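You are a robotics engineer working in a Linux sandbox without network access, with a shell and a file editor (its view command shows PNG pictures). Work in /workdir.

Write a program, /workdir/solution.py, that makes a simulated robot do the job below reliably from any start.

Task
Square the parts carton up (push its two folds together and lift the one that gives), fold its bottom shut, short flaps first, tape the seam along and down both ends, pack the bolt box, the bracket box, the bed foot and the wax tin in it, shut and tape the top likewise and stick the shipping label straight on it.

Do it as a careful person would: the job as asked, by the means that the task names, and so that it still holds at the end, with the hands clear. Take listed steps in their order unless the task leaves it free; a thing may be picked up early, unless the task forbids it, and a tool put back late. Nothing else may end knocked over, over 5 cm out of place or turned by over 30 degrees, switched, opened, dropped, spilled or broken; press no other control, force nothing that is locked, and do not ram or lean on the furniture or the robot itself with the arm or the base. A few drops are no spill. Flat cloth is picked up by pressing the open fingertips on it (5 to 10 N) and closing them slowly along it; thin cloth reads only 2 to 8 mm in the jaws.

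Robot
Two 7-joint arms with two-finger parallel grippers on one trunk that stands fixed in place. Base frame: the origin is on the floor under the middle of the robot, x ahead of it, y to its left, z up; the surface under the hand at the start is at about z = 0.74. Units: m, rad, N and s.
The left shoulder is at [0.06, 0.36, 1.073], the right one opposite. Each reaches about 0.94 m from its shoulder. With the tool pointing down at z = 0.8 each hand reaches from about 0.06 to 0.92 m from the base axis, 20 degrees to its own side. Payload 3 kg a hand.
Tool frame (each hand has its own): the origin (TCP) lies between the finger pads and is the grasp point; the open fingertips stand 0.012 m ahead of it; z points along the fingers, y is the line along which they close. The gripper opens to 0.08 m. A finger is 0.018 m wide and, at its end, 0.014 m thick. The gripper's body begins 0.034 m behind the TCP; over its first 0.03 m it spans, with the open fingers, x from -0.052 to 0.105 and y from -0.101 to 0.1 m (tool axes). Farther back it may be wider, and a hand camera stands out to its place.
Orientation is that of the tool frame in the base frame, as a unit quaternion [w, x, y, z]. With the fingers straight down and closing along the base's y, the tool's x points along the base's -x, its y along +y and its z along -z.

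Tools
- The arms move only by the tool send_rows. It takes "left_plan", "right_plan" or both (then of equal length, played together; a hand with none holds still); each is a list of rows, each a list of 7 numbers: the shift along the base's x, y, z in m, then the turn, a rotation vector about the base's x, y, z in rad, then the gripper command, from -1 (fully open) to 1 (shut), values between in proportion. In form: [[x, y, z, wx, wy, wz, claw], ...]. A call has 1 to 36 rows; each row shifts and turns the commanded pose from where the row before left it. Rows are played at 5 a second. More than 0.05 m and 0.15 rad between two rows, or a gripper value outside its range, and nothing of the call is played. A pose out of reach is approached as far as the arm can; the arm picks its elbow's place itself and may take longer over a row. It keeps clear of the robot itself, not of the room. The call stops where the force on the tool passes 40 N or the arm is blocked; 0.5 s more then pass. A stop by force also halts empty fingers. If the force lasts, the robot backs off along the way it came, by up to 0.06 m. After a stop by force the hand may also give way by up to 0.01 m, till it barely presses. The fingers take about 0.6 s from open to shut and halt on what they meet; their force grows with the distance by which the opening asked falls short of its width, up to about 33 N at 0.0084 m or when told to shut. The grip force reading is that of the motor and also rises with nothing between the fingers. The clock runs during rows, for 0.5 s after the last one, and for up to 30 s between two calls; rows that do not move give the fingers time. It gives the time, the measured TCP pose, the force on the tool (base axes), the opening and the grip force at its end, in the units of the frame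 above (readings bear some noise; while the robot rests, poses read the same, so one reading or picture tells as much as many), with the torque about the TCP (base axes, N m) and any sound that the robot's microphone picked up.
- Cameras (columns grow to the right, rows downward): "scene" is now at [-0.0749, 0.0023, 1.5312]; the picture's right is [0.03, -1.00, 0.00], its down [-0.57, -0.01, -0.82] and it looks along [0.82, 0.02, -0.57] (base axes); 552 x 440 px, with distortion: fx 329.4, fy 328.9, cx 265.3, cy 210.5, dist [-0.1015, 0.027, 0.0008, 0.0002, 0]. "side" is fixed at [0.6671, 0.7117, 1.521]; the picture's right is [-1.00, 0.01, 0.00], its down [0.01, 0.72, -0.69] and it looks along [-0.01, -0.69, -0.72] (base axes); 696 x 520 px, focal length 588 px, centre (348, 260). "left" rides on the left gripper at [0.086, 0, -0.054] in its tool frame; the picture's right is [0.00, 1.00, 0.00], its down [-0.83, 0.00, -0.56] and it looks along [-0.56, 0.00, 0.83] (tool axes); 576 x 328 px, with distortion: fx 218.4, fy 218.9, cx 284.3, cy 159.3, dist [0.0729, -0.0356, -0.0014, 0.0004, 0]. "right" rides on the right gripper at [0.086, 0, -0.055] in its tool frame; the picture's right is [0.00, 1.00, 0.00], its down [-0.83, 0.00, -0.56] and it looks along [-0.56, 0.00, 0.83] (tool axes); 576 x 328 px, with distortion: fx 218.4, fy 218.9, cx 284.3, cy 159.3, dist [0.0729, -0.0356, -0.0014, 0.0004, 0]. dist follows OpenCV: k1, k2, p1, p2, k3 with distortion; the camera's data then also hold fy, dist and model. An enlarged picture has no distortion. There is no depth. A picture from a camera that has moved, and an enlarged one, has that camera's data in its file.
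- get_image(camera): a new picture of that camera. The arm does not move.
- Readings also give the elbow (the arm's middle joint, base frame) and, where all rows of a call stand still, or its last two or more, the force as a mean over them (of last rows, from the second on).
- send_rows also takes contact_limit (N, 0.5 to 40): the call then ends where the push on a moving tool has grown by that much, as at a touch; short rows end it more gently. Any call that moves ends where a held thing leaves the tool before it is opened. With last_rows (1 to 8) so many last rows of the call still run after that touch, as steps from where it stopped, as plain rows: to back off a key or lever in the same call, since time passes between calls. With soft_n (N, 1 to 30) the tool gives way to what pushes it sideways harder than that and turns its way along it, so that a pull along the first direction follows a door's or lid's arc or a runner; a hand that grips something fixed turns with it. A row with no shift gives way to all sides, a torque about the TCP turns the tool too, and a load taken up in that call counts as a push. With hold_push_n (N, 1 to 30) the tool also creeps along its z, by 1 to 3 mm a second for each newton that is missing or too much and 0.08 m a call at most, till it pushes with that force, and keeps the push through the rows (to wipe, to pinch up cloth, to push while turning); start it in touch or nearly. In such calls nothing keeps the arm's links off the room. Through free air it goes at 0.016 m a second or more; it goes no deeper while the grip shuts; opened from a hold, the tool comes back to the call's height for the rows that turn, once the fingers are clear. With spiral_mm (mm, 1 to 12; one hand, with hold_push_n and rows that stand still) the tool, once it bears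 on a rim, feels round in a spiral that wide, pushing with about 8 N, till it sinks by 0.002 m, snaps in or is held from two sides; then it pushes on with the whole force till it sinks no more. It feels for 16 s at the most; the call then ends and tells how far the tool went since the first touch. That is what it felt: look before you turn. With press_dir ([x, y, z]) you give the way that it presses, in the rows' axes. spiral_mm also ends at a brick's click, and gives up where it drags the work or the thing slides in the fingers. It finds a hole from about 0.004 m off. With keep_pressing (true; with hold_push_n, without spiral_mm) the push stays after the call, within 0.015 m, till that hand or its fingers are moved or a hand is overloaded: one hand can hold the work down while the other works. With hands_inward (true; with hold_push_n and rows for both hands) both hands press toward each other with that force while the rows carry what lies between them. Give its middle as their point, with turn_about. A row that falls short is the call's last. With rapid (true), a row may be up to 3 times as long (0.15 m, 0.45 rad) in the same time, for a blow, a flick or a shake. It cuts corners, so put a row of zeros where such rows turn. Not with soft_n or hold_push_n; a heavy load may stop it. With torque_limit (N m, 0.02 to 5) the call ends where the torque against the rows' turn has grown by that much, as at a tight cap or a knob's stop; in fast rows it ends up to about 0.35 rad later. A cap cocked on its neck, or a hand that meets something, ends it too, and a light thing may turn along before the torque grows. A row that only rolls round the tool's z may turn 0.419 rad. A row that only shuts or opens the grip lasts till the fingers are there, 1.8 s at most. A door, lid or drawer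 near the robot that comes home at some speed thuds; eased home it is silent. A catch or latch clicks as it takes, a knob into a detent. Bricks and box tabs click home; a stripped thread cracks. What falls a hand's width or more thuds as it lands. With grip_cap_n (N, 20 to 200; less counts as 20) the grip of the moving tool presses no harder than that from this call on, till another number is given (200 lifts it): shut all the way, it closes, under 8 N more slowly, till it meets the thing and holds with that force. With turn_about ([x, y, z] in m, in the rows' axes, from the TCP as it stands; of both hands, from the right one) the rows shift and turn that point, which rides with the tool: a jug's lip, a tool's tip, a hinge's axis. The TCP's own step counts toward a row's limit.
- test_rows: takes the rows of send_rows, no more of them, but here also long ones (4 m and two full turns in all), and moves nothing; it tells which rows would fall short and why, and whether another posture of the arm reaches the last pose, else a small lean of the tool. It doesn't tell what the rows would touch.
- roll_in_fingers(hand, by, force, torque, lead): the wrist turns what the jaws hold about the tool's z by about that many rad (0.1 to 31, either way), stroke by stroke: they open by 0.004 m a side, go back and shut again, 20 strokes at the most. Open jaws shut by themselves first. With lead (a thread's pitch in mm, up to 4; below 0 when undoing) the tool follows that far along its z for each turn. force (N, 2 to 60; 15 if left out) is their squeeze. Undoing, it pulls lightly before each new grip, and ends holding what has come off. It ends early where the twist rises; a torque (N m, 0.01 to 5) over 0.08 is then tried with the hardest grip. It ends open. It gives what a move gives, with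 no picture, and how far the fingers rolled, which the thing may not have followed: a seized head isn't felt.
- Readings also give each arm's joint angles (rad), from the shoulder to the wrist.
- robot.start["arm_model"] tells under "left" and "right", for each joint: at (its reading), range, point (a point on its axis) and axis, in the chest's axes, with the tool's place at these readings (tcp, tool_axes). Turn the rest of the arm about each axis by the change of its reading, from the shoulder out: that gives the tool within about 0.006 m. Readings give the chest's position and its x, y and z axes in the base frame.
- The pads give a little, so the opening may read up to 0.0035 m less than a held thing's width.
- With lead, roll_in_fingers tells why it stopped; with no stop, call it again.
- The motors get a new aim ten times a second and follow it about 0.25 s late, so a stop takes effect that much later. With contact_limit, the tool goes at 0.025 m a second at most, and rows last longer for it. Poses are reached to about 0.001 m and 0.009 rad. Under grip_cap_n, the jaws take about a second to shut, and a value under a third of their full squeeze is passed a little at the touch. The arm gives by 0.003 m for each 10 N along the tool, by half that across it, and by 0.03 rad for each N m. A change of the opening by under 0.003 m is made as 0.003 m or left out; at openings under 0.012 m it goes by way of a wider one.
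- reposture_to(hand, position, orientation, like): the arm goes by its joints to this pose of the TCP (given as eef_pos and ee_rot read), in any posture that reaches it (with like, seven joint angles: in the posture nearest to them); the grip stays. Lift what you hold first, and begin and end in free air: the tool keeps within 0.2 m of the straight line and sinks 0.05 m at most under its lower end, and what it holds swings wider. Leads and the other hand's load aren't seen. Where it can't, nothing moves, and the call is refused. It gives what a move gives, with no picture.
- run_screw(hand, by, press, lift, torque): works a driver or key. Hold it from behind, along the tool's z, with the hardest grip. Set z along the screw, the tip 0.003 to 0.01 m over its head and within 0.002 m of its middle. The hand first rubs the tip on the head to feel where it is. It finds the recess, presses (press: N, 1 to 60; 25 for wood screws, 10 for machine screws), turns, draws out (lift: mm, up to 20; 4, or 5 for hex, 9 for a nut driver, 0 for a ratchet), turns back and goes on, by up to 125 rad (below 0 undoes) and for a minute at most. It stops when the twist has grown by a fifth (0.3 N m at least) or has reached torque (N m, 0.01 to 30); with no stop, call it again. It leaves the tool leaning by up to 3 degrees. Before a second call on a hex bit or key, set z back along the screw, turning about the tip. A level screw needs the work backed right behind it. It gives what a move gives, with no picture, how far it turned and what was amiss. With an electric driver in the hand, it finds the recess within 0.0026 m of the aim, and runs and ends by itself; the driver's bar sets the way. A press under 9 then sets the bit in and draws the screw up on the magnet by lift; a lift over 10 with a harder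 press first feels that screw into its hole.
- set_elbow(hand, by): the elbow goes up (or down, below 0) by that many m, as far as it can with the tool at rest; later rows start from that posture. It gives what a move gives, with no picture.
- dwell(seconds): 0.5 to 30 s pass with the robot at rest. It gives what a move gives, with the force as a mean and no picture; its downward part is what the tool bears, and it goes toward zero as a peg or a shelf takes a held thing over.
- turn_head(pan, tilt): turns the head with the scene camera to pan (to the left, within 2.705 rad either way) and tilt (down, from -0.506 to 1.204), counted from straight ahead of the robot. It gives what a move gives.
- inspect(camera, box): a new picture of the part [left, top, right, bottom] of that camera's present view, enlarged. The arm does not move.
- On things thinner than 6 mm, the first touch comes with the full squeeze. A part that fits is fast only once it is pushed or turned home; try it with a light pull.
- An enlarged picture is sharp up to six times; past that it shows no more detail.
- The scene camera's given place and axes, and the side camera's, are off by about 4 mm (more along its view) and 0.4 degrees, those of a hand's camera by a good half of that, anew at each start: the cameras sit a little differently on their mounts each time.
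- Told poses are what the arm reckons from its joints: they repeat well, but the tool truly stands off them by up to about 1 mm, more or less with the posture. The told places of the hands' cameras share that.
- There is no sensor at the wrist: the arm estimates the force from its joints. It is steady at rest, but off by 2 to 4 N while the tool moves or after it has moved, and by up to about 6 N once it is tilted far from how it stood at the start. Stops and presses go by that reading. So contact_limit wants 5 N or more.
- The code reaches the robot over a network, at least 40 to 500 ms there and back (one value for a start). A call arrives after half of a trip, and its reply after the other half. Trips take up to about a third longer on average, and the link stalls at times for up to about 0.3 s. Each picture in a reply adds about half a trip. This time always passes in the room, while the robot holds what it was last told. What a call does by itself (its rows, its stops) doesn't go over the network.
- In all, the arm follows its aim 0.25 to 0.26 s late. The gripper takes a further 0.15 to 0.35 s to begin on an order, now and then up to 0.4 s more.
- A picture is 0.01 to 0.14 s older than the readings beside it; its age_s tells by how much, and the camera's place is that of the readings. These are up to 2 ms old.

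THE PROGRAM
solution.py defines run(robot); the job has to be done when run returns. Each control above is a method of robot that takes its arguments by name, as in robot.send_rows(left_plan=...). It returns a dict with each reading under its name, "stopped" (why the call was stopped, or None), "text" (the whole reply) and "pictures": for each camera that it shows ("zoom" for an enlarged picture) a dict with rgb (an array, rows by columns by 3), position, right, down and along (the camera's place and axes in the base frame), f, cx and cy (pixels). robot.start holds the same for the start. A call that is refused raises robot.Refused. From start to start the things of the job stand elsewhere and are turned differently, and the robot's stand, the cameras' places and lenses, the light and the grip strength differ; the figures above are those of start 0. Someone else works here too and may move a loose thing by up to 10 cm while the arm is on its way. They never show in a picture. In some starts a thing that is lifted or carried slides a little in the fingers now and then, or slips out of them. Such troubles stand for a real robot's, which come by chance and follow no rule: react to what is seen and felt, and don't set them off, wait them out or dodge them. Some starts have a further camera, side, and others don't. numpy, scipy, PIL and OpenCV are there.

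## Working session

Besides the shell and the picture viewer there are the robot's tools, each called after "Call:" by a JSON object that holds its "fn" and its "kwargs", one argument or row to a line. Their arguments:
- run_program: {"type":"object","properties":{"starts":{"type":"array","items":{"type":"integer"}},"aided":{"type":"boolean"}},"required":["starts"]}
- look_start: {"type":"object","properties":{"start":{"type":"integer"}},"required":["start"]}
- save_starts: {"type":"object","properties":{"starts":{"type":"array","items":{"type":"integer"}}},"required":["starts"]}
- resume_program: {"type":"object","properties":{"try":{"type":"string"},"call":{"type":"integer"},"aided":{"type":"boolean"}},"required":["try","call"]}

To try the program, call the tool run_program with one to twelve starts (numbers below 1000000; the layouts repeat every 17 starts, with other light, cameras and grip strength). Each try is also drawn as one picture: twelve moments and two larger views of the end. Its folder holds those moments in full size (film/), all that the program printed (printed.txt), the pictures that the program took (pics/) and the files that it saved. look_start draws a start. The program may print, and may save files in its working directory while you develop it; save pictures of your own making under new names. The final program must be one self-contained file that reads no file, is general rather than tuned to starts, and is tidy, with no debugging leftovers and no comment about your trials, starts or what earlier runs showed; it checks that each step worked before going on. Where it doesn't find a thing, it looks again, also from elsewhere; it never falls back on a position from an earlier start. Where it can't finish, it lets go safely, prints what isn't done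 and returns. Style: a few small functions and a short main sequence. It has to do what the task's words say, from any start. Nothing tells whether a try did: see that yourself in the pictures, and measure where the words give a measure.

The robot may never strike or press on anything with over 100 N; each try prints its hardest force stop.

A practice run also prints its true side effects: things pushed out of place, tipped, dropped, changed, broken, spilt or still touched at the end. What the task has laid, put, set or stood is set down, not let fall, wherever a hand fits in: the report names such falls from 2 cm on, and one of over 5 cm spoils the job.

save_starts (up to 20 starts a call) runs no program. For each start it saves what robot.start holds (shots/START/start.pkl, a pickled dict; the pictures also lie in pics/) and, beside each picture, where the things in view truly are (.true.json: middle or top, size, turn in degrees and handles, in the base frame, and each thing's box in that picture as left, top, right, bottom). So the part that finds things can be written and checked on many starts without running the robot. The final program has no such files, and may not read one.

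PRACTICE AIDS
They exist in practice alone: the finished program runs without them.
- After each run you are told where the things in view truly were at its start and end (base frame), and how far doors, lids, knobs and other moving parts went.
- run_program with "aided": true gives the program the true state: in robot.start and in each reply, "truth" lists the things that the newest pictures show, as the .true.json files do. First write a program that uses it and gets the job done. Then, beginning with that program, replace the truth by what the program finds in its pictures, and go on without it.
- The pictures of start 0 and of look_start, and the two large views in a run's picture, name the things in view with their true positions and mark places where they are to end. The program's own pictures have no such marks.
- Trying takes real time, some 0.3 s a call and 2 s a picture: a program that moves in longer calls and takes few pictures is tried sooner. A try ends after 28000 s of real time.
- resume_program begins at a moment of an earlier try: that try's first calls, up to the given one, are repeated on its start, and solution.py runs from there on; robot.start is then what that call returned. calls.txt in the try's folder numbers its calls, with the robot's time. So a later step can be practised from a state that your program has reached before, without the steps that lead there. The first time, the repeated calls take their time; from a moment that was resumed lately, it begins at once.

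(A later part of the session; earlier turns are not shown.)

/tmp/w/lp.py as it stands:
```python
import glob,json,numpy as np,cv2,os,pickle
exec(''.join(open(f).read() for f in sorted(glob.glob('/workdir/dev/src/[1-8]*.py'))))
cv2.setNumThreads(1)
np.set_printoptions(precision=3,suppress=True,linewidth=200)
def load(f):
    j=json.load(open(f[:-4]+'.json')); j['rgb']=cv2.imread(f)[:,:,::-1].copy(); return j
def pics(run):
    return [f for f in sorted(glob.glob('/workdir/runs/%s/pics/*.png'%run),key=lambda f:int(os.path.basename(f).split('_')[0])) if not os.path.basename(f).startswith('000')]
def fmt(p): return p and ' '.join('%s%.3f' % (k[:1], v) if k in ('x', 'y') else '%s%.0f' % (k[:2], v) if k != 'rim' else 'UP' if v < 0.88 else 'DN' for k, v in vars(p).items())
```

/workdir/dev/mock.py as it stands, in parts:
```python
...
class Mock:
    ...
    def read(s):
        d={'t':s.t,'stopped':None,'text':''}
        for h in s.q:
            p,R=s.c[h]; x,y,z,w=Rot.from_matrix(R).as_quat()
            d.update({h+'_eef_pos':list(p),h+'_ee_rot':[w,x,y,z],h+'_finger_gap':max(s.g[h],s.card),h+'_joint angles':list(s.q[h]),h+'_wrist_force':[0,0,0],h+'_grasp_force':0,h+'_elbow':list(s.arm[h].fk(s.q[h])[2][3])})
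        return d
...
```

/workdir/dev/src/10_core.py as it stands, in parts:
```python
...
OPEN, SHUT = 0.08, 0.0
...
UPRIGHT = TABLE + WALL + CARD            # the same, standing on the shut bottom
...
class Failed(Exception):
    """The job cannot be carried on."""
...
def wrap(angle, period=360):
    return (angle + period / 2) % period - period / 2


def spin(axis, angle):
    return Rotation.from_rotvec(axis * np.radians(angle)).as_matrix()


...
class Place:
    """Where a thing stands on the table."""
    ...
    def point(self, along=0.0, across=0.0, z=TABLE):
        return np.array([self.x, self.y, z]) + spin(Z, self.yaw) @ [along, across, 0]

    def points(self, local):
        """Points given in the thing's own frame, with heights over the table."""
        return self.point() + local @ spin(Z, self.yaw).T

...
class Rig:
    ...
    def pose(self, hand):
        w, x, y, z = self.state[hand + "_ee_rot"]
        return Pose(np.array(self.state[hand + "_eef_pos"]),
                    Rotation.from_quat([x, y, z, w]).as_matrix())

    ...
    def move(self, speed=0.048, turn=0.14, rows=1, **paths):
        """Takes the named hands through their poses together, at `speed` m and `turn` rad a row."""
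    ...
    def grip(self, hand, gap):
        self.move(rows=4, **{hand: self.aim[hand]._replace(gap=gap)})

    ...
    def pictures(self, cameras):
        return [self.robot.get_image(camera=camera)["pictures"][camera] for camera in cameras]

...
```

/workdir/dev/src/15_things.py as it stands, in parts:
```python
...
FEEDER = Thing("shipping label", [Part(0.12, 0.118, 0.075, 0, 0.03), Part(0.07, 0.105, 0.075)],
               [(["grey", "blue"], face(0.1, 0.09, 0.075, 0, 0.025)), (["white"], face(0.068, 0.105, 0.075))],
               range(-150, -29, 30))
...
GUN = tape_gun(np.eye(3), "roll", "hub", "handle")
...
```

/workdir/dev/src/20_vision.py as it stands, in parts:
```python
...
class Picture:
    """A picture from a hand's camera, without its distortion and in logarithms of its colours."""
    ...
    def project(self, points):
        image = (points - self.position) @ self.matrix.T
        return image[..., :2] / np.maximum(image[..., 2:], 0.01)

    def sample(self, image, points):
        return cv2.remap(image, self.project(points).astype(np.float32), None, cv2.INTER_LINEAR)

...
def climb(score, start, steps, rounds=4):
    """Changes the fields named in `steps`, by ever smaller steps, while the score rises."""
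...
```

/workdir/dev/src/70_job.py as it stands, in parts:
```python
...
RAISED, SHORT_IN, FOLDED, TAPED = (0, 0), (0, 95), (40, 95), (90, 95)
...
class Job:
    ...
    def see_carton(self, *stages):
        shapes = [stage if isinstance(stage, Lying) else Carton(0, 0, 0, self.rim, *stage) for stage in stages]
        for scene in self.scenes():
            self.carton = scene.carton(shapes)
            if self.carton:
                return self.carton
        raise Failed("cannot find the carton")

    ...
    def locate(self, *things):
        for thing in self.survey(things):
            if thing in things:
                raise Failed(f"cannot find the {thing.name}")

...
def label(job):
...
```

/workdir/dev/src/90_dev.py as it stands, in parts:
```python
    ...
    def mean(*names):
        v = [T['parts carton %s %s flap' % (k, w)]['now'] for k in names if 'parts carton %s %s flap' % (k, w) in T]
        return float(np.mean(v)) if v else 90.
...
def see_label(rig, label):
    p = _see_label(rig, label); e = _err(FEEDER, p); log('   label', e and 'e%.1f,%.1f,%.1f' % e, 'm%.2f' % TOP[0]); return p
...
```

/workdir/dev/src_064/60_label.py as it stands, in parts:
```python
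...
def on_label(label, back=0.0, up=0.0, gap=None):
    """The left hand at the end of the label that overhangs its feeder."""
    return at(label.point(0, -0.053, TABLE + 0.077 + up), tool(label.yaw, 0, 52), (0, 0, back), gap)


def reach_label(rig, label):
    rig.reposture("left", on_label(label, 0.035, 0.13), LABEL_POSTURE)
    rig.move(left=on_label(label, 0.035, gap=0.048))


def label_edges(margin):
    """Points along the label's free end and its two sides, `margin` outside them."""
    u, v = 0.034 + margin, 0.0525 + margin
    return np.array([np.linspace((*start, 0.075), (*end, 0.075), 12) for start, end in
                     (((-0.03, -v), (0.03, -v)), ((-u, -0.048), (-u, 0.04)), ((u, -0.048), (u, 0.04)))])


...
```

View /workdir/runs/065_start212/film.png

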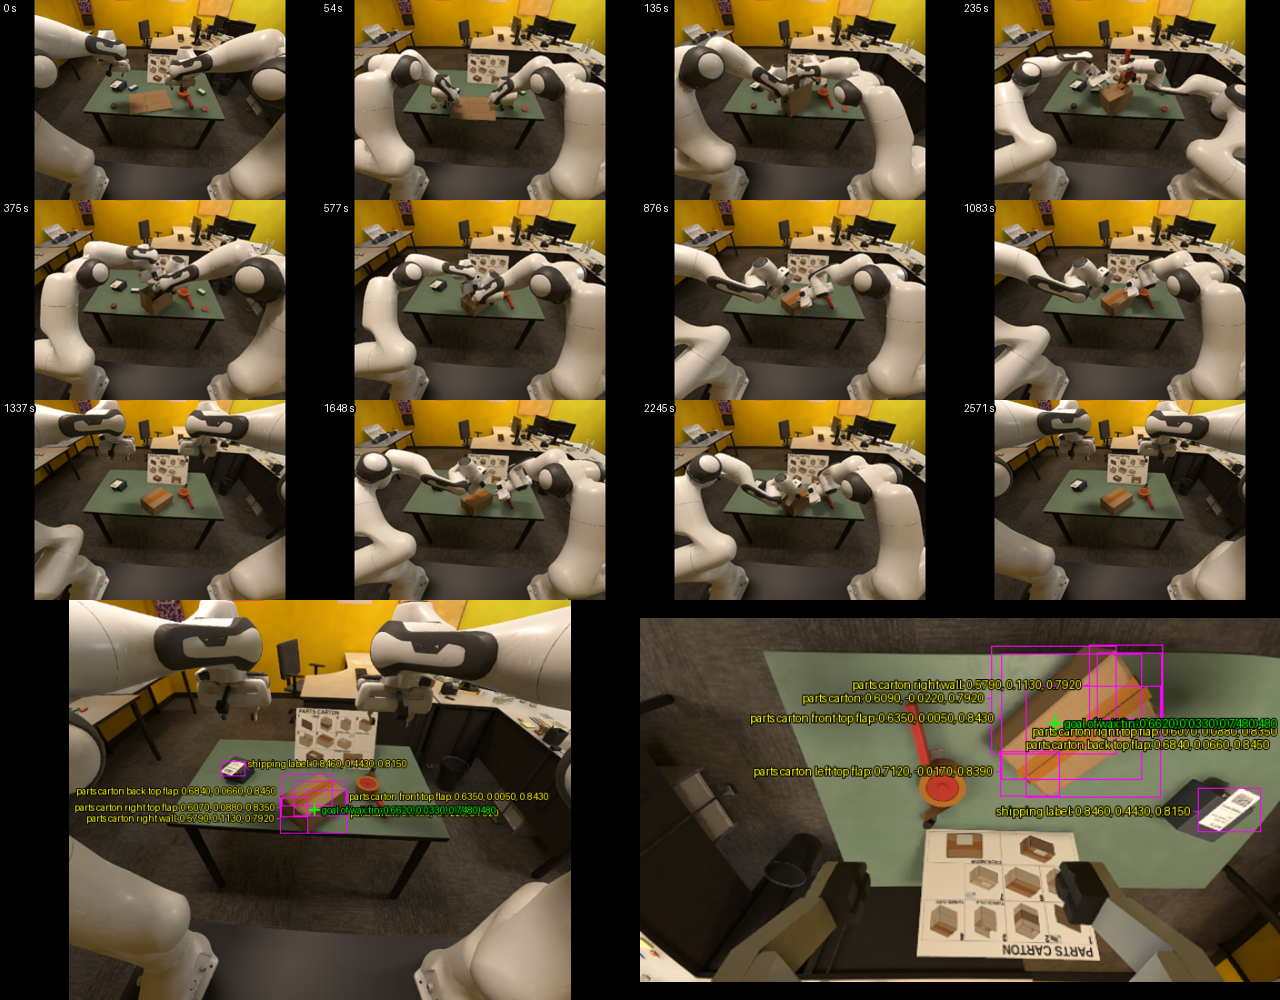

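```bash
cd /workdir/runs; cat > /tmp/w/cs <<'E'
#!/bin/bash
awk -v a=$2 -v b=$3 '$1>=a && $1<=b {k=substr($4,1,3); if (k=="sen") printf "s"; else if (k=="get") printf "g"; else printf " %s:%s[%d] ", $1,k,$2}' /workdir/runs/$1/calls.txt; echo
E
chmod +x /tmp/w/cs; /tmp/w/cs 065_start212 0 1300; /tmp/w/cs 065_start209 0 1300
```

```text
sggsggssssggsgssgsssssssggssssggsssssss 40:dwe[90] ssgg 45:rep[103] sssssssggss 57:dwe[135] ssggss 64:dwe[155] ssgg 69:rep[169] ssss 74:rep[179] sgss 79:dwe[188] gs 82:dwe[196] gs 85:dwe[202] gsssss 92:set[214] s 94:set[218] s 96:set[222]  97:dwe[223] gssss 103:set[236] ssssssssssssss 118:dwe[269] gs 121:set[274] sssss 127:rep[301]  128:rep[304] ggsggsggsssssss 144:rep[348] ggsssssssggss 158:dwe[382] ssggss 165:dwe[400] ssggsgssgsssssssggsgssgsssssssggsgssgsssssssggsgssgsssssssggss 228:dwe[556] ssggss 235:dwe[577] ssgg 240:rep[591] ssss 245:rep[602] sgss 250:dwe[610] gs 253:dwe[619] g 255:set[621] s 257:dwe[626] gsssss 264:set[637] s 266:set[641] s 268:set[646]  269:dwe[647] gssss 275:set[660] ssssssssssssss 290:dwe[693] gs 293:set[699] sssss 299:rep[724]  300:rep[728] ggsggsgg 309:rep[745] sgsssssss 319:rep[766] gg 322:rep[772] sgsssssss 332:rep[794] gg 335:rep[800] sgsssssss 345:rep[822] gg 348:rep[828] sgsssssssssssssssssssssssssssss 380:rep[893] gg 383:rep[899] sgsssssss 393:rep[920] gg 396:rep[925] sgsssssssssssssssssssssssssssss 428:rep[994] gg 431:rep[1000] sgsssssss 441:rep[1022] gg 444:rep[1027] sgsssssssssssssssssssssssssssss 476:rep[1093] gg 479:rep[1098] sgsssssssssssssssssssssssssssss 511:rep[1165] gg 514:rep[1171] sgsssssssssssssssssssssssssssss 546:rep[1239]  547:rep[1241] gg 550:rep[1247] sgsssssss 560:rep[1269] gg 563:rep[1275] sgsssssssssssssssssssssssssssss 595:rep[1341] gg 598:rep[1346] sgsssssssssssssssssssssssssssss 630:rep[1411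] gg 633:rep[1417] sgsssssssssssssssssssssssssssss 665:rep[1482] gg 668:rep[1488] sgsssssssssssssssssssssssssssss 700:rep[1553]  701:rep[1555] gg 704:rep[1561] sgsssssssssssssssssssssssssssss 736:rep[1626] gg 739:rep[1632] sgsssssssssssssssssssssssssssss 771:rep[1697] gg 774:rep[1703] sgsssssssssssssssssssssssssssss 806:rep[1769] gg 809:rep[1775] sgsssssssssssssssssssssssssssss 841:rep[1840]  842:rep[1843] gg 845:rep[1849] sgsssssssssssssssssssssssssssss 877:rep[1914] gg 880:rep[1920] sgsssssssssssssssssssssssssssss 912:rep[1986] gg 915:rep[1992] sgsssssssssssssssssssssssssssss 947:rep[2057] gg 950:rep[2062] sgsssssssssssssssssssssssssssss 982:rep[2129]  983:rep[2132] gg 986:rep[2137] sgsssssssssssssssssssssssssssss 1018:rep[2203] ggsssssgg 1028:rep[2220] sgsssssssssssssssssssssssssssss 1060:rep[2286] gg 1063:rep[2291] sgsssssssssssssssssssssssssssss 1095:rep[2356]  1096:rep[2359] gg 1099:rep[2364] sgsssssssssssssssssssssssssssss 1131:rep[2430] gg 1134:rep[2436] sgsssssssssssssssssssssssssssss 1166:rep[2501] gg 1169:rep[2506] sgsssssssssssssssssssssssssssss 1201:rep[2571] 
sggsggssssggssssggsssssss 26:dwe[52] ssgg 31:rep[64] sssssssggss 43:dwe[91] ssggss 50:dwe[109] ssgg 55:rep[122] ssss 60:rep[131] sgss 65:dwe[138] gs 68:dwe[145] gs 71:dwe[150] gssss 77:set[158] s 79:set[162] s 81:set[165]  82:dwe[167] gsss 87:set[176] ssssssssssss 100:dwe[204] gs 103:set[208] sssss 109:rep[232]  110:rep[235] ggsggsggsssssss 126:rep[274] ggsssssssggss 140:dwe[303] ssggss 147:dwe[319] ssggsgssgsssssssggsgssgsssssssggsgssgsssssssggsgssgsssssssggsgssgsssssssggss 224:dwe[476] ssggss 231:dwe[495] ssgg 236:rep[507] ssss 241:rep[516] sgss 246:dwe[524] gs 249:dwe[532] g 251:set[533] s 253:dwe[538] gssss 259:set[546] s 261:set[550] s 263:set[554]  264:dwe[555] gsss 269:set[566] sssssssssssss 283:dwe[595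] gs 286:set[600] sssss 292:rep[623]  293:rep[627] ggsggsgg 302:rep[641] sgsssssssssssssssssssssssssssss 334:rep[697] gg
```

```bash
cd /workdir; sed -n 300,322p runs/065_start212/calls.txt | tr '\n' ';'; ls runs/065_start212/pics/*.png | xargs -n1 basename | awk -F_ '$1>335 && $1<420' | tr '\n' ' '; cat > dev/t20.py <<'E'
FIRST=14
def prepare(job):
    job.rim=UPRIGHT; job.loose=[GUN,FEEDER]
    rig=job.rig; carton=job.see_carton(TAPED); job.locate(FEEDER)
    log('feeder', fmt(job.places[FEEDER.name]))
    reach_label(rig, job.places[FEEDER.name])
    lab=see_label(rig, job.places[FEEDER.name]); log('label', fmt(lab), 'err', rig.pose('left').p-rig.aim['left'].p, rig.state['left_joint angles'])
    rig.move(left=on_label(lab), speed=0.012); rig.pictures(['left','scene'])
    log('err', rig.pose('left').p-rig.aim['left'].p, Rotation.from_matrix(rig.pose('left').R@rig.aim['left'].R.T).as_rotvec(), rig.state['left_joint angles'], rig.state['text'])
    rig.grip("left", SHUT); rig.pictures(['left','scene'])
    rig.move(left=[on_label(lab, up=0.05), on_label(lab, 0.015, 0.11)], speed=0.008); rig.pictures(['left','scene'])
    raise Failed('end')
E
dev/mk t20.py
```

```text
300 728.5 s reposture_to;301 728.9 s get_image;302 729.4 s get_image;303 734.7 s send_rows;304 735.1 s get_image;305 735.6 s get_image;306 739.5 s send_rows;307 739.8 s get_image;308 740.4 s get_image;309 745.0 s reposture_to;310 746.8 s send_rows;311 747.2 s get_image;312 749.4 s send_rows;313 751.4 s send_rows;314 753.5 s send_rows;315 755.4 s send_rows;316 757.0 s send_rows;317 758.9 s send_rows;318 763.6 s send_rows;319 766.7 s reposture_to;320 767.1 s get_image;321 767.6 s get_image;322 772.4 s reposture_to;338_right.png 349_left.png 350_right.png 352_left.png 353_right.png 355_left.png 356_right.png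 359_left.png 369_left.png 370_right.png 373_left.png 383_left.png 384_right.png 387_left.png 396_left.png 397_right.png 400_left.png 
```

Call:
{"fn": "resume_program", "kwargs": {
  "try": "065_start212",
  "call": 308,
  "aided": true
}}

```text
start 212: the program ran to its end; ended at 755 s after 10 calls; force stops 0; side effects: pk label is still touched; picture: runs/066_start212/film.png
truly, at the start (base frame, m): parts carton middle [0.679, 0.177, 0.742], turned -75.0 degrees; bolt box middle [0.865, 0.285, 0.756], turned 134.0 degrees; parts carton inside top [0.636, 0.166, 0.818], turned -75.0 degrees; bracket box middle [0.849, -0.395, 0.757], turned -141.0 degrees; bed foot middle [0.603, 0.403, 0.758], turned 99.0 degrees; wax tin middle [0.626, -0.375, 0.752], turned -24.0 degrees; shipping label middle [0.842, 0.443, 0.815], turned -110.0 degrees; parts carton back bottom flap middle [0.633, 0.01, 0.751], turned to 0.0 degrees (shut 90.0, open 0.0); parts carton back wall middle [0.719, 0.033, 0.751], turned to 178.0 degrees (shut 90.0, open 0.0); red tape gun middle [0.764, -0.221, 0.769], turned 10.0 degrees; parts carton left bottom flap middle [0.588, 0.189, 0.748], turned to 0.0 degrees (shut 90.0, open 0.0); parts carton left wall middle [0.67, 0.211, 0.748], turned to 2.0 degrees (shut 90.0, open 0.0); parts carton front bottom flap middle [0.594, 0.154, 0.742], turned to 0.0 degrees (shut 90.0, open 0.0); parts carton left top flap middle [0.752, 0.233, 0.748], turned to 0.0 degrees (shut 90.0, open 0.0); parts carton back top flap middle [0.804, 0.056, 0.751], turned to 0.0 degrees (shut 90.0, open 0.0); parts carton front top flap middle [0.765, 0.201, 0.742], turned to 0.0 degrees (shut 90.0, open 0.0)
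truly, at the end (base frame, m): parts carton middle [0.606, -0.024, 0.792], turned 137.0 degrees; bolt box middle [0.668, 0.051, 0.759], turned -133.0 degrees; parts carton inside top [0.659, 0.031, 0.748], turned 137.0 degrees; bracket box middle [0.678, 0.058, 0.792], turned -133.0 degrees; bed foot middle [0.621, 0.0, 0.761], turned 101.0 degrees; wax tin middle [0.621, 0.002, 0.792], turned -68.0 degrees; shipping label middle [0.842, 0.443, 0.815], turned -111.0 degrees; label feeder middle [0.871, 0.432, 0.777], turned -111.0 degrees; parts carton back wall middle [0.708, 0.091, 0.792], turned to 92.3 degrees (shut 90.0, open 0.0); parts carton front top flap middle [0.633, 0.003, 0.843], turned to 90.3 degrees (shut 90.0, open 0.0); parts carton right wall middle [0.576, 0.11, 0.792], turned to 87.7 degrees (shut 90.0, open 0.0); parts carton back top flap middle [0.682, 0.063, 0.843], turned to 90.5 degrees (shut 90.0, open 0.0); parts carton left top flap middle [0.71, -0.018, 0.838], turned to 91.6 degrees (shut 90.0, open 0.0); parts carton right top flap middle [0.604, 0.085, 0.835], turned to 96.4 degrees (shut 90.0, open 0.0); parts carton back bottom flap middle [0.682, 0.063, 0.742], turned to 90.0 degrees (shut 90.0, open 0.0)
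truly, parts that move: parts carton back bottom flap turns from 90 (shut) to 0 (open) degrees: 0 at the start, -2.2 to 90.4 on the way, 90 at the end; parts carton back wall turns from 90 (shut) to 0 (open) degrees: 178 at the start, 45 to 178 on the way, 92.3 at the end; parts carton left bottom flap turns from 90 (shut) to 0 (open) degrees: 0 at the start, 0 to 161.3 on the way, 89.8 at the end; parts carton left wall turns from 90 (shut) to 0 (open) degrees: 2 at the start, 2 to 135.1 on the way, 87.7 at the end; parts carton front bottom flap turns from 90 (shut) to 0 (open) degrees: 0 at the start, -1.5 to 90.5 on the way, 90 at the end; parts carton left top flap turns from 90 (shut) to 0 (open) degrees: 0 at the start, -76.5 to 156 on the way, 91.6 at the end; parts carton back top flap turns from 90 (shut) to 0 (open) degrees: 0 at the start, -116.3 to 90.5 on the way, 90.5 at the end; parts carton front top flap turns from 90 (shut) to 0 (open) degrees: 0 at the start, -114.1 to 90.4 on the way, 90.3 at the end
```

```bash
cd /workdir; cat runs/066_start212/log.txt | cut -c1-900; cat > /tmp/w/a2.py <<'E'
exec(open('/tmp/w/lp.py').read())
R='/workdir/runs/065_start212/pics/'
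im=[cv2.imread(R+f) for f in ('359_left.png','373_left.png')]
P=[f for f in pics('066_start212') if 'left' in f]
print(P)
im+=[cv2.imread(f) for f in P[-2:]]
cv2.imwrite('/tmp/m.png',np.vstack([np.hstack(im[:2]),np.hstack(im[2:4])]))
E
python3 /tmp/w/a2.py
```

```text
742.6 #3 L01  x0.656 y0.034 ya-43 UP lo90 sh94 sk-2
   saw UP lo90 sh95 e-3,-3,-0.6
feeder x0.838 y0.436 ya-110
749.1 #6 L02 * x0.656 y0.034 ya-43 UP lo90 sh94 sk-2
   label e-6.4,11.0,0.0 m1.39
label x0.836 y0.454 ya-110 err [ 0.     0.001 -0.001] [-1.066, 1.204, 0.85, 1.649, -1.937, -0.051, -0.819]
751.2 #9 L03 * x0.656 y0.034 ya-43 UP lo90 sh94 sk-2
err [ 0. -0.  0.] [-0.003  0.003 -0.004] [-0.955, 1.215, 0.731, 1.616, -1.421, -0.133, -1.283] t: 751.2
left_eef_pos: [0.786, 0.4718, 0.817]
left_ee_rot: [0.36, 0.737, 0.515, 0.249]
left_wrist_force: [0.1, -1.6, -0.3]
left_wrist_torque: [0.0, -0.12, 0.22]
left_finger_gap: 0.048
left_grasp_force: 0.1
left_joint angles: [-0.955, 1.215, 0.731, 1.616, -1.421, -0.133, -1.283]
left_elbow: [0.2881, 0.5872, 1.1259]
right_eef_pos: [0.5804, -0.1798, 1.2099]
right_ee_rot: [0.003, 0.001, 1.0, 0.0]
right_wrist_force: [0.3, -0.1, -1.2]
right_wrist_torque: [0.02, 0.02, -0.07]
right_finger_gap: 0.08
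right_grasp_force: 0.0
right_joint angles: [0.131, -0.04, 0.199, 1.759, 0.005, 1.417, 0.33]
right_elbow: [0.125, -0.335, 1.3919]
left joints allow a turn about the tool's z of: [2.443, -6.109]
chest position: [-0.0, 0.0001, 1.073]
chest axes: [[1.0, 0.0, 0.0001], [0.0, 1.0, 0.0], [-0.0001, 0.0, 1.0]]
head pan, tilt: [0.063, 0.73]
!  STOP prepare 1939 call 10 stopped in row 2 (left hand): the held thing left the tool; the commanded pose is now the measured one
.754.6 #10 prepare/gr l F0,-1,2 e0,0,0 g0.0
! EXC Snag('stopped in row 2 (left hand): the held thing left the tool; the commanded pose is now the measured one') [('prepare', 1939), ('grip', 218), ('_logged', 1767), ('move', 208)]
['/workdir/runs/066_start212/pics/359_left.png', '/workdir/runs/066_start212/pics/363_left.png', '/workdir/runs/066_start212/pics/366_left.png']
```

View /tmp/m.png

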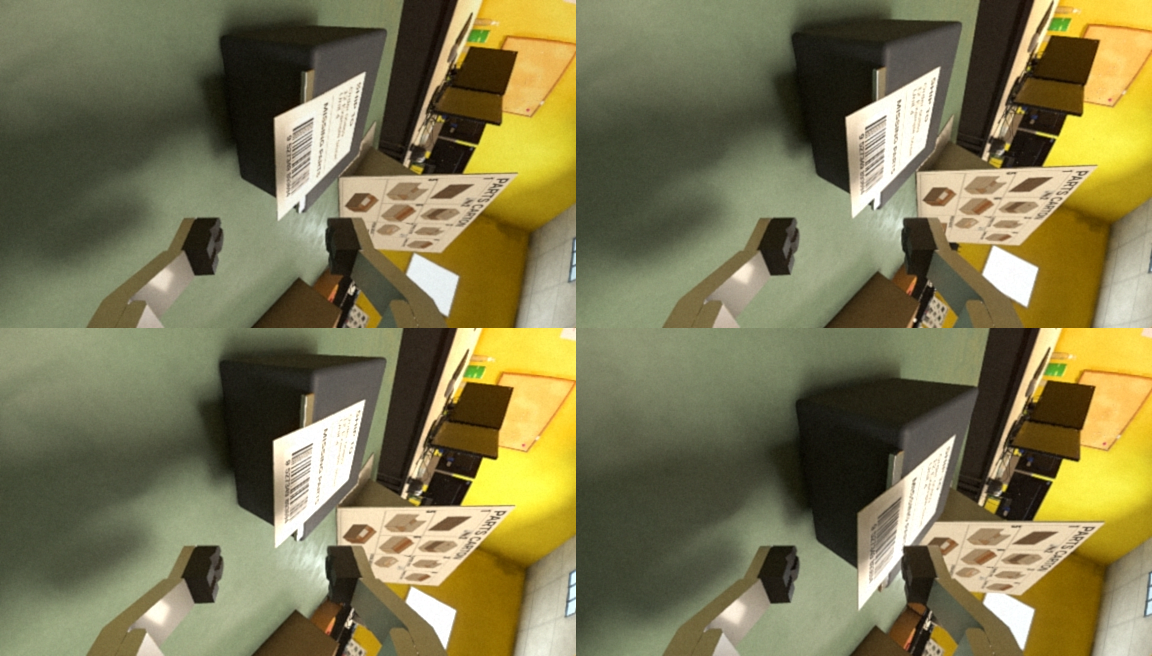

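```bash
cd /workdir; cat > /tmp/w/a3.py <<'E'
exec(open('/tmp/w/lp.py').read())
def overlay(P,places):
    pic=Picture(P); lens=np.array([[P["f"], 0, P["cx"]], [0, P["fy"], P["cy"]], [0, 0, 1]])
    im=cv2.undistort(P['rgb'],lens,np.array(P['dist'],float))[:,:,::-1]
    im=cv2.resize(im,None,fx=3,fy=3,interpolation=cv2.INTER_CUBIC)
    for p,c in places:
        for q in pic.project(p.points(label_edges(0))).reshape(-1,2): cv2.circle(im,(int(3*q[0]+1),int(3*q[1]+1)),2,c,-1)
    return im[100:750,650:1250]
P,T,H,_=pickle.load(open('/workdir/runs/066_start212/L02_.pkl','rb'))
x=T['shipping label']; print(x, T.get('label feeder'))
a=overlay(P['left'],[(Place(*x['centre'][:2],x['yaw']),(0,255,0)),(Place(0.836,0.454,-110),(0,0,255))])
f=sorted(glob.glob('/workdir/runs/064_start59/L*label.pkl')); 
for g in f:
    P,T,H,_=pickle.load(open(g,'rb'))
    if len(P)==1: break
x=T['shipping label']; print(g,x)
b=overlay(P['left'],[(Place(*x['centre'][:2],x['yaw']),(0,255,0))])
cv2.imwrite('/tmp/m.png',np.hstack([a,b]))
E
python3 /tmp/w/a3.py; grep -h '   label e' runs/06[24]*/log.txt
```

```text
{'name': 'shipping label', 'centre': [0.842, 0.443, 0.815], 'size': [0.07, 0.105, 0.0], 'yaw': -110.0, 'tilt': 0, 'foot_top_z': [0.814, 0.816]} {'name': 'label feeder', 'centre': [0.87, 0.432, 0.777], 'size': [0.12, 0.118, 0.075], 'yaw': -110.0, 'tilt': 0, 'foot_top_z': [0.74, 0.815]}
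/workdir/runs/064_start59/L48_label.pkl {'name': 'shipping label', 'centre': [0.842, 0.443, 0.815], 'size': [0.07, 0.105, 0.0], 'yaw': -110.0, 'tilt': 0, 'foot_top_z': [0.814, 0.816]}
   label e1.7,-4.0,-1.2 m1.01
   label e1.7,-4.0,0.0 m1.03
   label e2.5,-0.5,0.0 m1.05
   label e2.5,1.3,0.0 m1.38
   label e2.8,1.3,0.2 m1.17
   label e-1.2,1.2,-0.2 m1.20
   label e0.2,2.4,-0.5 m1.55
   label e-6.2,5.8,-0.8 m1.53
   label e1.5,-1.0,0.0 m1.10
   label e0.1,0.3,-0.5 m1.24
   label e-6.7,4.8,-0.2 m1.23
   label e1.0,2.8,-0.2 m1.12
   label e-3.2,3.3,0.0 m1.44
   label e-2.2,-0.5,-0.5 m1.13
   label e1.0,-1.5,0.5 m1.10
   label e-1.7,1.0,0.2 m1.08
   label e-2.7,1.3,-0.2 m1.46
   label e-4.7,0.8,-0.2 m1.17
```

View /tmp/m.png

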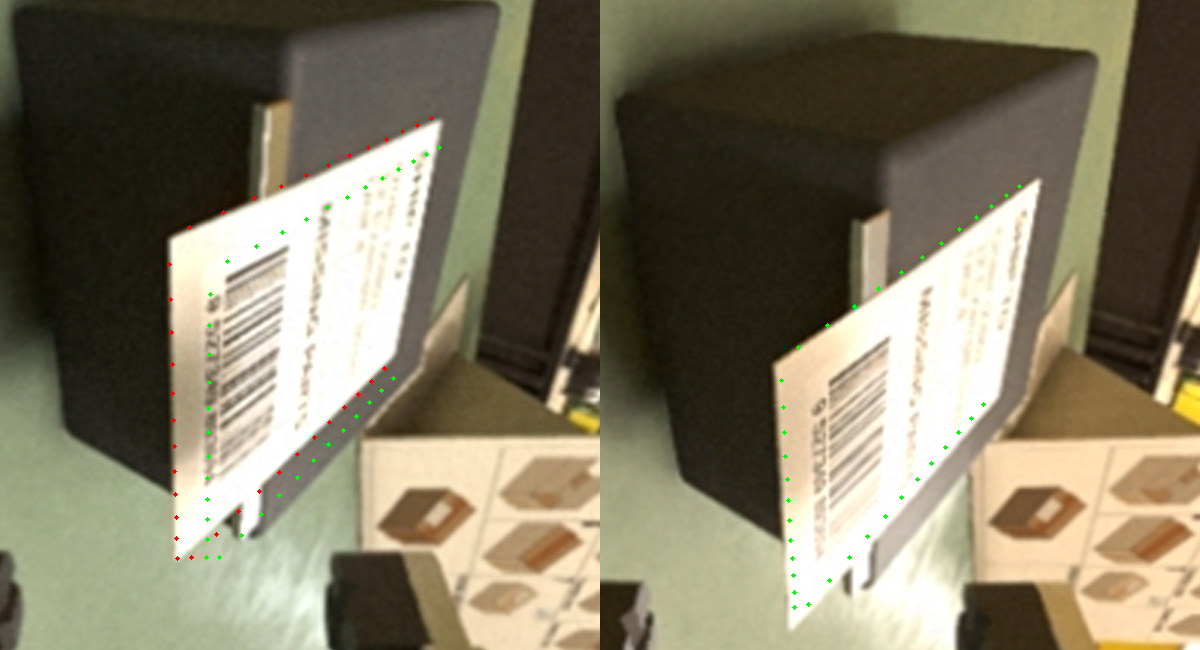

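```bash
cd /workdir; cat > /tmp/w/a4.py <<'E'
exec(open('/tmp/w/lp.py').read())
from multiprocessing import Pool
@dataclass
class Raised(Place):
    up: float=0.0
    def points(self, local): return Place.points(self, local)+self.up*Z
def edges(margin,far=False):
    u, v = 0.034 + margin, 0.0525 + margin
    E=[((-0.03, -v), (0.03, -v)), ((-u, -0.048), (-u, 0.04)), ((u, -0.048), (u, 0.04))]+([((-0.03, v), (0.03, v))] if far else [])
    return np.array([np.linspace((*start, 0.075), (*end, 0.075), 12) for start, end in E])
def one(f):
    P,T,H,_=pickle.load(open(f,'rb'))
    if list(P)!=['left'] or H['left'][0][2]>0.87 or 'shipping label' not in T: return
    x=T['shipping label']
    if abs(x['centre'][2]-0.815)>0.002: return
    pic=Picture(P['left']); white=np.min(pic.channels,axis=0); true=Place(*x['centre'][:2],x['yaw'])
    def mk(far):
        def score(place):
            inner, outer = (np.array([pic.sample(white, place.points(edges(side * margin,far))) for margin in (0.0007, 0.002)]) for side in (-1, 1))
            return np.clip(inner - outer, -0.3, 0.6).mean(axis=(0, 2)).sum()
        return score
    score=mk(False)
    starts = [Raised(true.x + a, true.y + b, true.yaw) for a, b in product(np.arange(-0.018, 0.02, 0.003), repeat=2)]
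    m,best=max((climb(score,s,dict(x=0.002,y=0.002,yaw=2)) for s in sorted(starts,key=score)[-4:]),key=itemgetter(0))
    def err(p): return 1e3*(p.point()-true.point())[:2]@spin(Z,true.yaw)[:2,:2]
    out=[*err(best)]
    for far in False,True:
        score=mk(far); R=[]
        for k in np.arange(0.86,1.15,0.01):
            c=pic.position+k*(best.point(z=0.815)-pic.position)
            R.append(climb(score,Raised(c[0],c[1],best.yaw,c[2]-0.815),dict(x=0.001,y=0.001,yaw=1),3))
        m,b=max(R,key=itemgetter(0)); out+=[*err(b),b.up*1e3]
    return f[14:26],out,(pic.position-true.point(z=0.815))@spin(Z,true.yaw)
fs=sorted(glob.glob('/workdir/runs/0[3-6]*/L*label.pkl'))+['/workdir/runs/066_start212/L02_.pkl']
with Pool() as p: r=[x for x in p.map(one,fs,1) if x]
for n,o,c in r: print(n,np.round(o,1),c)
A=np.array([o for n,o,c in r]); print(A.mean(0).round(1),A.std(0).round(1))
E
python3 /tmp/w/a4.py
```

```text
047_start14/ [-3.  -3.8 -3.6 -4.4  0.6 -3.  -4.2  0. ] [-0.085 -0.123  0.056]
047_start7/L [-3.6 -3.6 -2.8 -2.9 -0.6 -1.9 -2.8 -1.1] [-0.086 -0.122  0.056]
049_start17/ [-2.5 -3.2 -1.1 -1.8 -1.1 -0.5 -1.4 -1.7] [-0.083 -0.119  0.056]
049_start20/ [-3.3 -3.5 -1.7 -1.6 -1.7 -1.7 -1.9 -1.7] [-0.081 -0.124  0.056]
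052_start19/ [-0.5 -2.  -1.7 -3.2  1.1 -1.9 -3.9  1.1] [-0.085 -0.124  0.056]
052_start21/ [ 1.5  0.9 -2.  -3.   3.3 -1.4 -2.4  2.8] [-0.088 -0.121  0.055]
052_start25/ [-1.2 -3.9 -1.7 -4.5  0.6 -0.8 -3.3 -0.6] [-0.077 -0.125  0.055]
052_start26/ [-4.6 -4.2 -5.4 -4.8  0.6 -4.  -4.  -0.6] [-0.086 -0.118  0.056]
052_start28/ [-7.3 -2.4 -8.5 -3.9  1.1 -8.5 -3.9  1.1] [-0.088 -0.129  0.056]
052_start29/ [ 0.3 -1.  -5.2 -7.2  5.6 -4.3 -6.8  5. ] [-0.09  -0.118  0.056]
052_start31/ [-4.7 -6.5 -4.2 -6.1 -0.6 -2.8 -5.  -1.7] [-0.085 -0.123  0.055]
052_start33/ [-1.7  0.7 -5.4 -4.4  4.  -4.8 -3.7  3.4] [-0.089 -0.122  0.057]
058_start23/ [-0.  -2.3 -2.7 -5.   2.2 -1.4 -4.1  1.1] [-0.08  -0.122  0.055]
058_start32/ [-1.9 -2.1 -5.4 -6.8  3.9 -4.7 -6.1  3.4] [-0.085 -0.12   0.056]
058_start34/ [-6.7 -5.4 -6.1 -4.6 -0.6 -5.4 -4.4 -1.1] [-0.084 -0.128  0.056]
058_start35/ [-2.9 -3.2 -2.2 -2.7 -0.6 -1.4 -2.3 -1.1] [-0.086 -0.123  0.056]
058_start36/ [-1.  -1.2 -2.4 -2.7  1.1 -1.8 -2.5  0.6] [-0.085 -0.122  0.056]
058_start39/ [ 0.7  1.2 -2.  -2.4  2.8 -2.3 -2.9  2.8] [-0.085 -0.127  0.055]
058_start39/ [ 0.5  1.5 -2.3 -2.4  2.8 -2.6 -2.9  2.8] [-0.086 -0.127  0.056]
058_start39/ [ 0.5  1.8 -2.8 -3.   3.4 -2.2 -2.7  2.9] [-0.084 -0.127  0.058]
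058_start39/ [ 0.3  1.2 -2.4 -2.7  2.8 -1.8 -1.9  2.2] [-0.083 -0.128  0.056]
058_start40/ [-2.  -4.2 -4.2 -6.7  2.2 -3.7 -6.3  1.7] [-0.083 -0.123  0.055]
062_start42/ [ 1.2  0.4 -4.4 -7.2  6.2 -4.3 -7.4  6.2] [-0.084 -0.12   0.056]
062_start42/ [ 0.9  0.4 -2.7 -4.8  4.5 -3.8 -6.7  5.6] [-0.084 -0.12   0.056]
062_start43/ [-1.5  0.  -6.4 -5.7  5.  -5.  -4.9  3.9] [-0.088 -0.116  0.056]
062_start44/ [-3.3  0.  -4.6 -1.5  1.1 -4.1 -1.   0.6] [-0.086 -0.123  0.056]
062_start48/ [-3.2  0.2 -6.2 -3.8  3.4 -5.1 -2.9  2.2] [-0.086 -0.121  0.056]
062_start49/ [-3.5 -3.5 -6.6 -6.6  2.8 -5.7 -6.5  2.2] [-0.09  -0.122  0.055]
062_start50/ [-4.1 -3.8 -4.1 -3.8  0.  -3.5 -4.  -0.6] [-0.084 -0.122  0.056]
064_start53/ [-5.8 -6.5 -5.8 -6.5  0.  -5.  -6.1 -0.6] [-0.08  -0.125  0.056]
064_start54/ [ 1.   1.5 -2.2 -2.2  2.8 -1.5 -1.7  2.2] [-0.087 -0.121  0.056]
064_start55/ [-0.3  0.1 -2.3 -1.8  1.7 -1.7 -1.3  1.1] [-0.088 -0.119  0.057]
064_start56/ [-5.  -7.  -2.3 -3.5 -2.8 -1.6 -3.3 -3.3] [-0.079 -0.128  0.055]
064_start57/ [-2.5  0.8 -6.1 -4.5  4.  -5.3 -3.8  3.4] [-0.086 -0.125  0.057]
064_start58/ [-3.1 -3.4 -1.4 -1.4 -1.7 -0.2 -0.4 -2.8] [-0.075 -0.128  0.055]
064_start59/ [ 1.2 -1.9 -2.1 -4.8  2.8 -1.2 -4.2  2.2] [-0.092 -0.116  0.056]
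064_start60/ [ 1.8  1.  -2.7 -4.5  4.5 -2.1 -3.8  3.9] [-0.086 -0.123  0.056]
064_start61/ [-1.  -1.8 -5.9 -8.1  4.9 -4.4 -6.8  3.8] [-0.086 -0.125  0.055]
064_start63/ [-1.3 -2.8 -1.3 -2.8  0.  -0.7 -2.  -0.6] [-0.084 -0.123  0.056]
064_start64/ [-0.8 -4.8 -4.  -8.3  3.3 -3.4 -7.9  2.7] [-0.084 -0.117  0.055]
066_start212 [-8.1 -9.9 -6.8 -7.4 -1.7 -6.2 -7.4 -2.2] [-0.076 -0.126  0.056]
[-2.  -2.1 -3.7 -4.3  1.8 -3.1 -3.9  1.3] [2.5 2.7 1.9 1.9 2.2 1.8 1.9 2.3]
```

```bash
cd /workdir; grep -A14 -m1 'label x' runs/058_start39/log.txt | cut -c1-200; echo; grep -A24 -m1 'label x' runs/062_start42/log.txt | cut -c1-200; grep -A3 'def on_label' runs/058_start39/solution.py runs/062_start42/solution.py| grep return; grep -B1 -A3 'raise Snag("the label is no' runs/058_start39/solution.py runs/062_start42/solution.py runs/052_start31/solution.py | grep return
```

```text
832.3 #352 L46 label x0.663 y0.044 ya-43 UP lo90 sh94 sk-3
   saw UP lo90 sh95 e-2,2,0.2
   near label on the carton None 
839.2 #355 L47 label* x0.663 y0.044 ya-43 UP lo90 sh94 sk-3
   near shipping label None 
!  SNAG Snag the shipping label is no longer there
.841.4 #356 back_off/gr l F0,-2,2 e-0,-0,-0 g68.0
.844.6 #358 back_off/gr r F-2,-1,2 e-1,0,-0 g80.0
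854.8 #363 L48 label x0.663 y0.044 ya-43 UP lo90 sh94 sk-3
   saw UP lo90 sh95 e-1,1,0.5
   near label on the carton None 
862.4 #366 L49 label* x0.663 y0.044 ya-43 UP lo90 sh94 sk-3
   near shipping label None 
!  SNAG Snag the shipping label is no longer there
.864.6 #367 back_off/gr l F0,-2,2 e1,1,0 g68.0

673.1 #330 L50 label x0.664 y0.047 ya-45 UP lo90 sh92 sk-2
   saw UP lo90 sh95 e-2,1,0.2
   near label on the carton None 
679.3 #333 L51 label* x0.664 y0.047 ya-45 UP lo90 sh92 sk-2
   label e1.7,-4.0,-1.2 m1.01
!  STOP take_label 1329 call 335 stopped in row 1 (left hand): the force on the tool passed its limit at 40 N (the readings are from after the stop); the commanded pose is now the measured one
.683.3 #335 take_label/gr l F0,2,5 e0,0,0 g0.4
!  SNAG Snag stopped in row 1 (left hand): the force on the tool passed its limit at 40 N (the readings are from after the stop); the commanded pose is now the measured one
.685.5 #336 back_off/gr l F-2,2,0 e0,-0,0 g20.4
.688.4 #338 back_off/gr r F-2,0,-1 e1,-0,-0 g79.9
697.9 #343 L52 label x0.664 y0.047 ya-45 UP lo90 sh92 sk-2
   saw UP lo90 sh95 e-2,2,1.0
   near label on the carton None 
704.0 #346 L53 label* x0.664 y0.047 ya-45 UP lo90 sh92 sk-2
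   label e1.7,-4.0,0.0 m1.03
.707.9 #348 take_label/gr l F-11,0,19 e-0,-1,12 g3.3
711.8 #350 L54 label* x0.664 y0.047 ya-45 UP lo90 sh92 sk-2 | shipping label 0.819,0.453,0.900 y-111 t48
.723.2 #354 dab/pr r F-1,-2,8 e1,0,4 g0.0
.724.0 #355 dab/pr r F-1,-2,10 e1,0,5 g0.0
.726.4 #357 dab/pr r F-2,-2,10 e1,1,5 g0.0
.728.5 #358 stick_label/gr l F-1,0,1 e1,0,-1 g15.5
.737.2 #363 dab/pr r F0,0,4 e1,0,4 g0.0
.737.9 #364 dab/pr r F-1,-1,10 e2,1,6 g0.0
.740.5 #366 dab/pr r F-2,-3,8 e1,0,4 g0.0
.741.2 #367 dab/pr r F-2,-3,12 e2,1,6 g0.0
runs/058_start39/solution.py-    return at(label.point(0, -0.0515, TABLE + 0.077 + up), tool(label.yaw, 0, 52), (0, 0, back), gap)
runs/062_start42/solution.py-    return at(label.point(0, -0.0515, TABLE + 0.077 + up), tool(label.yaw, 0, 52), (0, 0, back), gap)
runs/062_start42/solution.py-    return Place(*best.point(0.002, 0.0025)[:2], best.yaw)       # bright paper seems to reach a little nearer
```

```bash
cd /workdir; cat > /tmp/w/a5.py <<'E'
exec(open('/tmp/w/lp.py').read())
from multiprocessing import Pool
@dataclass
class Seeming(Place):
    size: float=1.0
def edges(margin,size):
    u, v = 0.035*size + margin, 0.0525*size + margin
    E=[((-0.03, -v), (0.03, -v)), ((-u, -0.048), (-u, 0.04)), ((u, -0.048), (u, 0.04)),((-0.03, v), (0.03, v))]
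    return np.array([np.linspace((*start, 0.075), (*end, 0.075), 12) for start, end in E])
def one(f):
    P,T,H,_=pickle.load(open(f,'rb'))
    if list(P)!=['left'] or H['left'][0][2]>0.87 or 'shipping label' not in T: return
    x=T['shipping label']
    if abs(x['centre'][2]-0.815)>0.002: return
    pic=Picture(P['left']); white=np.min(pic.channels,axis=0); true=Place(*x['centre'][:2],x['yaw'])
    def contrasts(place):
        inner, outer = (np.array([pic.sample(white, place.points(edges(side * margin,place.size))) for margin in (0.0007, 0.002)]) for side in (-1, 1))
        return np.clip(inner - outer, -0.3, 0.6).mean(axis=(0, 2))
    def score(p): return contrasts(p).sum()
    def err(p): return 1e3*(p-true.point())[:2]@spin(Z,true.yaw)[:2,:2]
    rng=np.random.default_rng(1); out=[]
    for k in range(2):
        g=Place(true.x+rng.normal()*0.004,true.y+rng.normal()*0.004,true.yaw+rng.normal()*2)
        starts = [Seeming(g.x + a, g.y + b, g.yaw) for a, b in product(np.arange(-0.018, 0.02, 0.003), repeat=2)]
        m,best=max((climb(score,s,dict(x=0.002,y=0.002,yaw=2,size=0.03)) for s in sorted(starts,key=score)[-4:]),key=itemgetter(0))
        out+=[*err(best.point()),*err(pic.position+(best.point()-pic.position)/best.size),100*(best.size-1),wrap(best.yaw-true.yaw),100*contrasts(best)[:2].min()]
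    return f[14:26],out
fs=sorted(glob.glob('/workdir/runs/0[3-6]*/L*label.pkl'))+['/workdir/runs/066_start212/L02_.pkl']
with Pool() as p: r=[x for x in p.map(one,fs,1) if x]
for n,o in r: print(n,np.round(o,1))
A=np.array([o for n,o in r]); print(A.mean(0).round(1),A.std(0).round(1))
for w in 0.4,0.6,0.8,1,1.2: e=w*A[:,3]+(1-w)*A[:,1]; print(w,e.mean().round(1),e.std().round(2),e.min().round(1),e.max().round(1))
E
python3 /tmp/w/a5.py | tail -32
```

```text
058_start35/ [-2.9 -4.8 -0.3 -1.2 -3.  -0.6 50.5 -3.  -4.9 -0.1 -0.8 -3.4 -0.4 50.3]
058_start36/ [-0.5 -1.6 -0.2 -1.2 -0.4 -0.3 53.6 -0.6 -1.5 -0.3 -1.  -0.4 -0.4 53.6]
058_start39/ [ 2.2  3.6 -0.6 -0.6  3.4 -0.3 51.2  2.4  3.8 -0.8 -0.9  3.7 -0.4 51.6]
058_start39/ [ 2.5  3.6 -0.7 -1.1  3.7 -0.3 52.5  2.4  3.8 -0.8 -0.9  3.7 -0.4 52.2]
058_start39/ [ 2.2  3.6 -0.3 -0.2  3.  -0.6 52.5  2.1  3.5 -0.4 -0.3  3.  -0.6 52.9]
058_start39/ [ 2.   3.1 -0.5 -0.7  3.  -0.6 52.6  1.9  3.  -0.6 -0.8  3.  -0.6 53. ]
058_start40/ [-0.8 -3.4 -2.3 -5.6  1.9 -0.8 49.  -0.9 -3.  -2.7 -5.6  2.2 -0.6 48.6]
062_start42/ [ 1.8  0.   2.5  0.9 -0.7 -1.1 48.6  2.1 -0.3  2.1 -0.3  0.  -0.6 48.1]
062_start42/ [ 5.1  5.3 -2.2 -5.   9.  -0.3 48.7  5.4  5.9 -2.5 -5.3  9.7 -0.4 48.5]
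062_start43/ [ 1.8  3.4 -3.9 -4.2  6.8  0.4 46.   1.7  3.3 -3.4 -3.5  6.   0.1 45.9]
062_start44/ [-3.  -0.4 -2.4  0.6 -0.8  0.2 50.3 -3.1 -0.5 -2.5  0.5 -0.7  0.4 50.3]
062_start48/ [-1.3  1.6 -3.5 -1.5  2.6 -0.1 53.7 -1.4  1.8 -3.8 -1.8  3.  -0.1 53.7]
062_start49/ [-2.2 -2.1 -4.1 -4.8  2.2 -0.1 48.2 -1.9 -1.8 -4.5 -5.3  3.  -0.1 48.4]
062_start50/ [-4.2 -4.9 -1.8 -1.3 -3.  -0.8 56.4 -4.2 -5.1 -1.8 -1.5 -3.  -0.6 56.8]
064_start53/ [-5.5 -7.1 -4.4 -5.3 -1.5 -0.8 51.8 -5.6 -7.2 -4.2 -5.  -1.9 -0.9 51.6]
064_start54/ [ 2.2  2.6  0.2 -0.1  2.2 -0.1 46.4  2.4  2.8  0.1 -0.4  2.6 -0.1 46.1]
064_start55/ [ 0.7  0.9 -0.7 -0.8  1.5 -0.1 49.   0.5  1.1 -0.8 -0.7  1.5 -0.6 49.4]
064_start56/ [ -5.8 -10.1  -0.5  -1.6  -6.8  -0.3  54.2  -5.9 -10.2  -0.6  -1.7  -6.8  -0.4  54.7]
064_start57/ [ 0.2  3.6 -4.1 -2.8  5.2 -0.1 51.4  0.1  3.8 -4.2 -2.6  5.2 -0.1 51.3]
064_start58/ [-3.8 -6.8  1.1  1.5 -6.4  0.2 53.9 -3.6 -6.6  0.9  1.1 -6.  -0.1 53.9]
064_start59/ [ 2.9 -0.1  0.2 -3.5  3.  -0.8 48.5  3.   0.1  0.3 -3.3  3.  -0.9 47.9]
064_start60/ [ 4.5  4.6 -0.6 -2.7  6.  -0.1 51.2  4.7  4.7 -0.7 -3.   6.4 -0.4 51.3]
064_start61/ [ 2.2  1.6 -3.3 -6.3  6.8 -0.1 53.3  2.1  1.8 -3.4 -6.2  6.7 -0.1 53.7]
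064_start63/ [-1.  -3.6  0.6 -1.3 -1.9 -0.1 49.8 -1.1 -3.7  0.5 -1.4 -1.9 -0.1 50.2]
064_start64/ [ 1.2 -2.6 -1.9 -6.8  3.8 -0.6 50.9  1.4 -2.7 -1.7 -6.9  3.8 -0.6 51.1]
066_start212 [ -8.7 -12.1  -5.   -5.8  -5.2  -1.1  53.   -9.  -12.3  -5.   -5.5  -5.6  -1.1  53.4]
[-0.9 -1.5 -1.6 -2.4  0.8 -0.4 51.1 -0.9 -1.6 -1.5 -2.4  0.7 -0.3 51.1] [3.4 4.5 2.  2.1 4.1 0.4 2.5 3.4 4.4 2.  1.9 3.9 0.3 2.5]
0.4 -1.9 2.81 -9.5 2.1
0.6 -2.1 2.2 -8.3 1.3
0.8 -2.3 1.91 -7.0 0.7
1 -2.4 2.1 -6.8 1.5
1.2 -2.6 2.66 -7.9 3.1
```

```bash
cd /workdir; cat > /tmp/w/a6.py <<'E'
exec(open('/tmp/w/lp.py').read())
im=[]
for f in sorted(glob.glob('/workdir/runs/06[24]*/L*label.pkl')):
    P,T,H,_=pickle.load(open(f,'rb'))
    if list(P)==['left'] and H['left'][0][2]>0.87: im.append(cv2.resize(P['left']['rgb'][:,:,::-1],None,fx=0.55,fy=0.55,interpolation=cv2.INTER_AREA))
im=im[:16]
cv2.imwrite('/tmp/m.png',np.vstack([np.hstack(im[k:k+4]) for k in range(0,16,4)]))
E
python3 /tmp/w/a6.py
```

```text
(no output)
```

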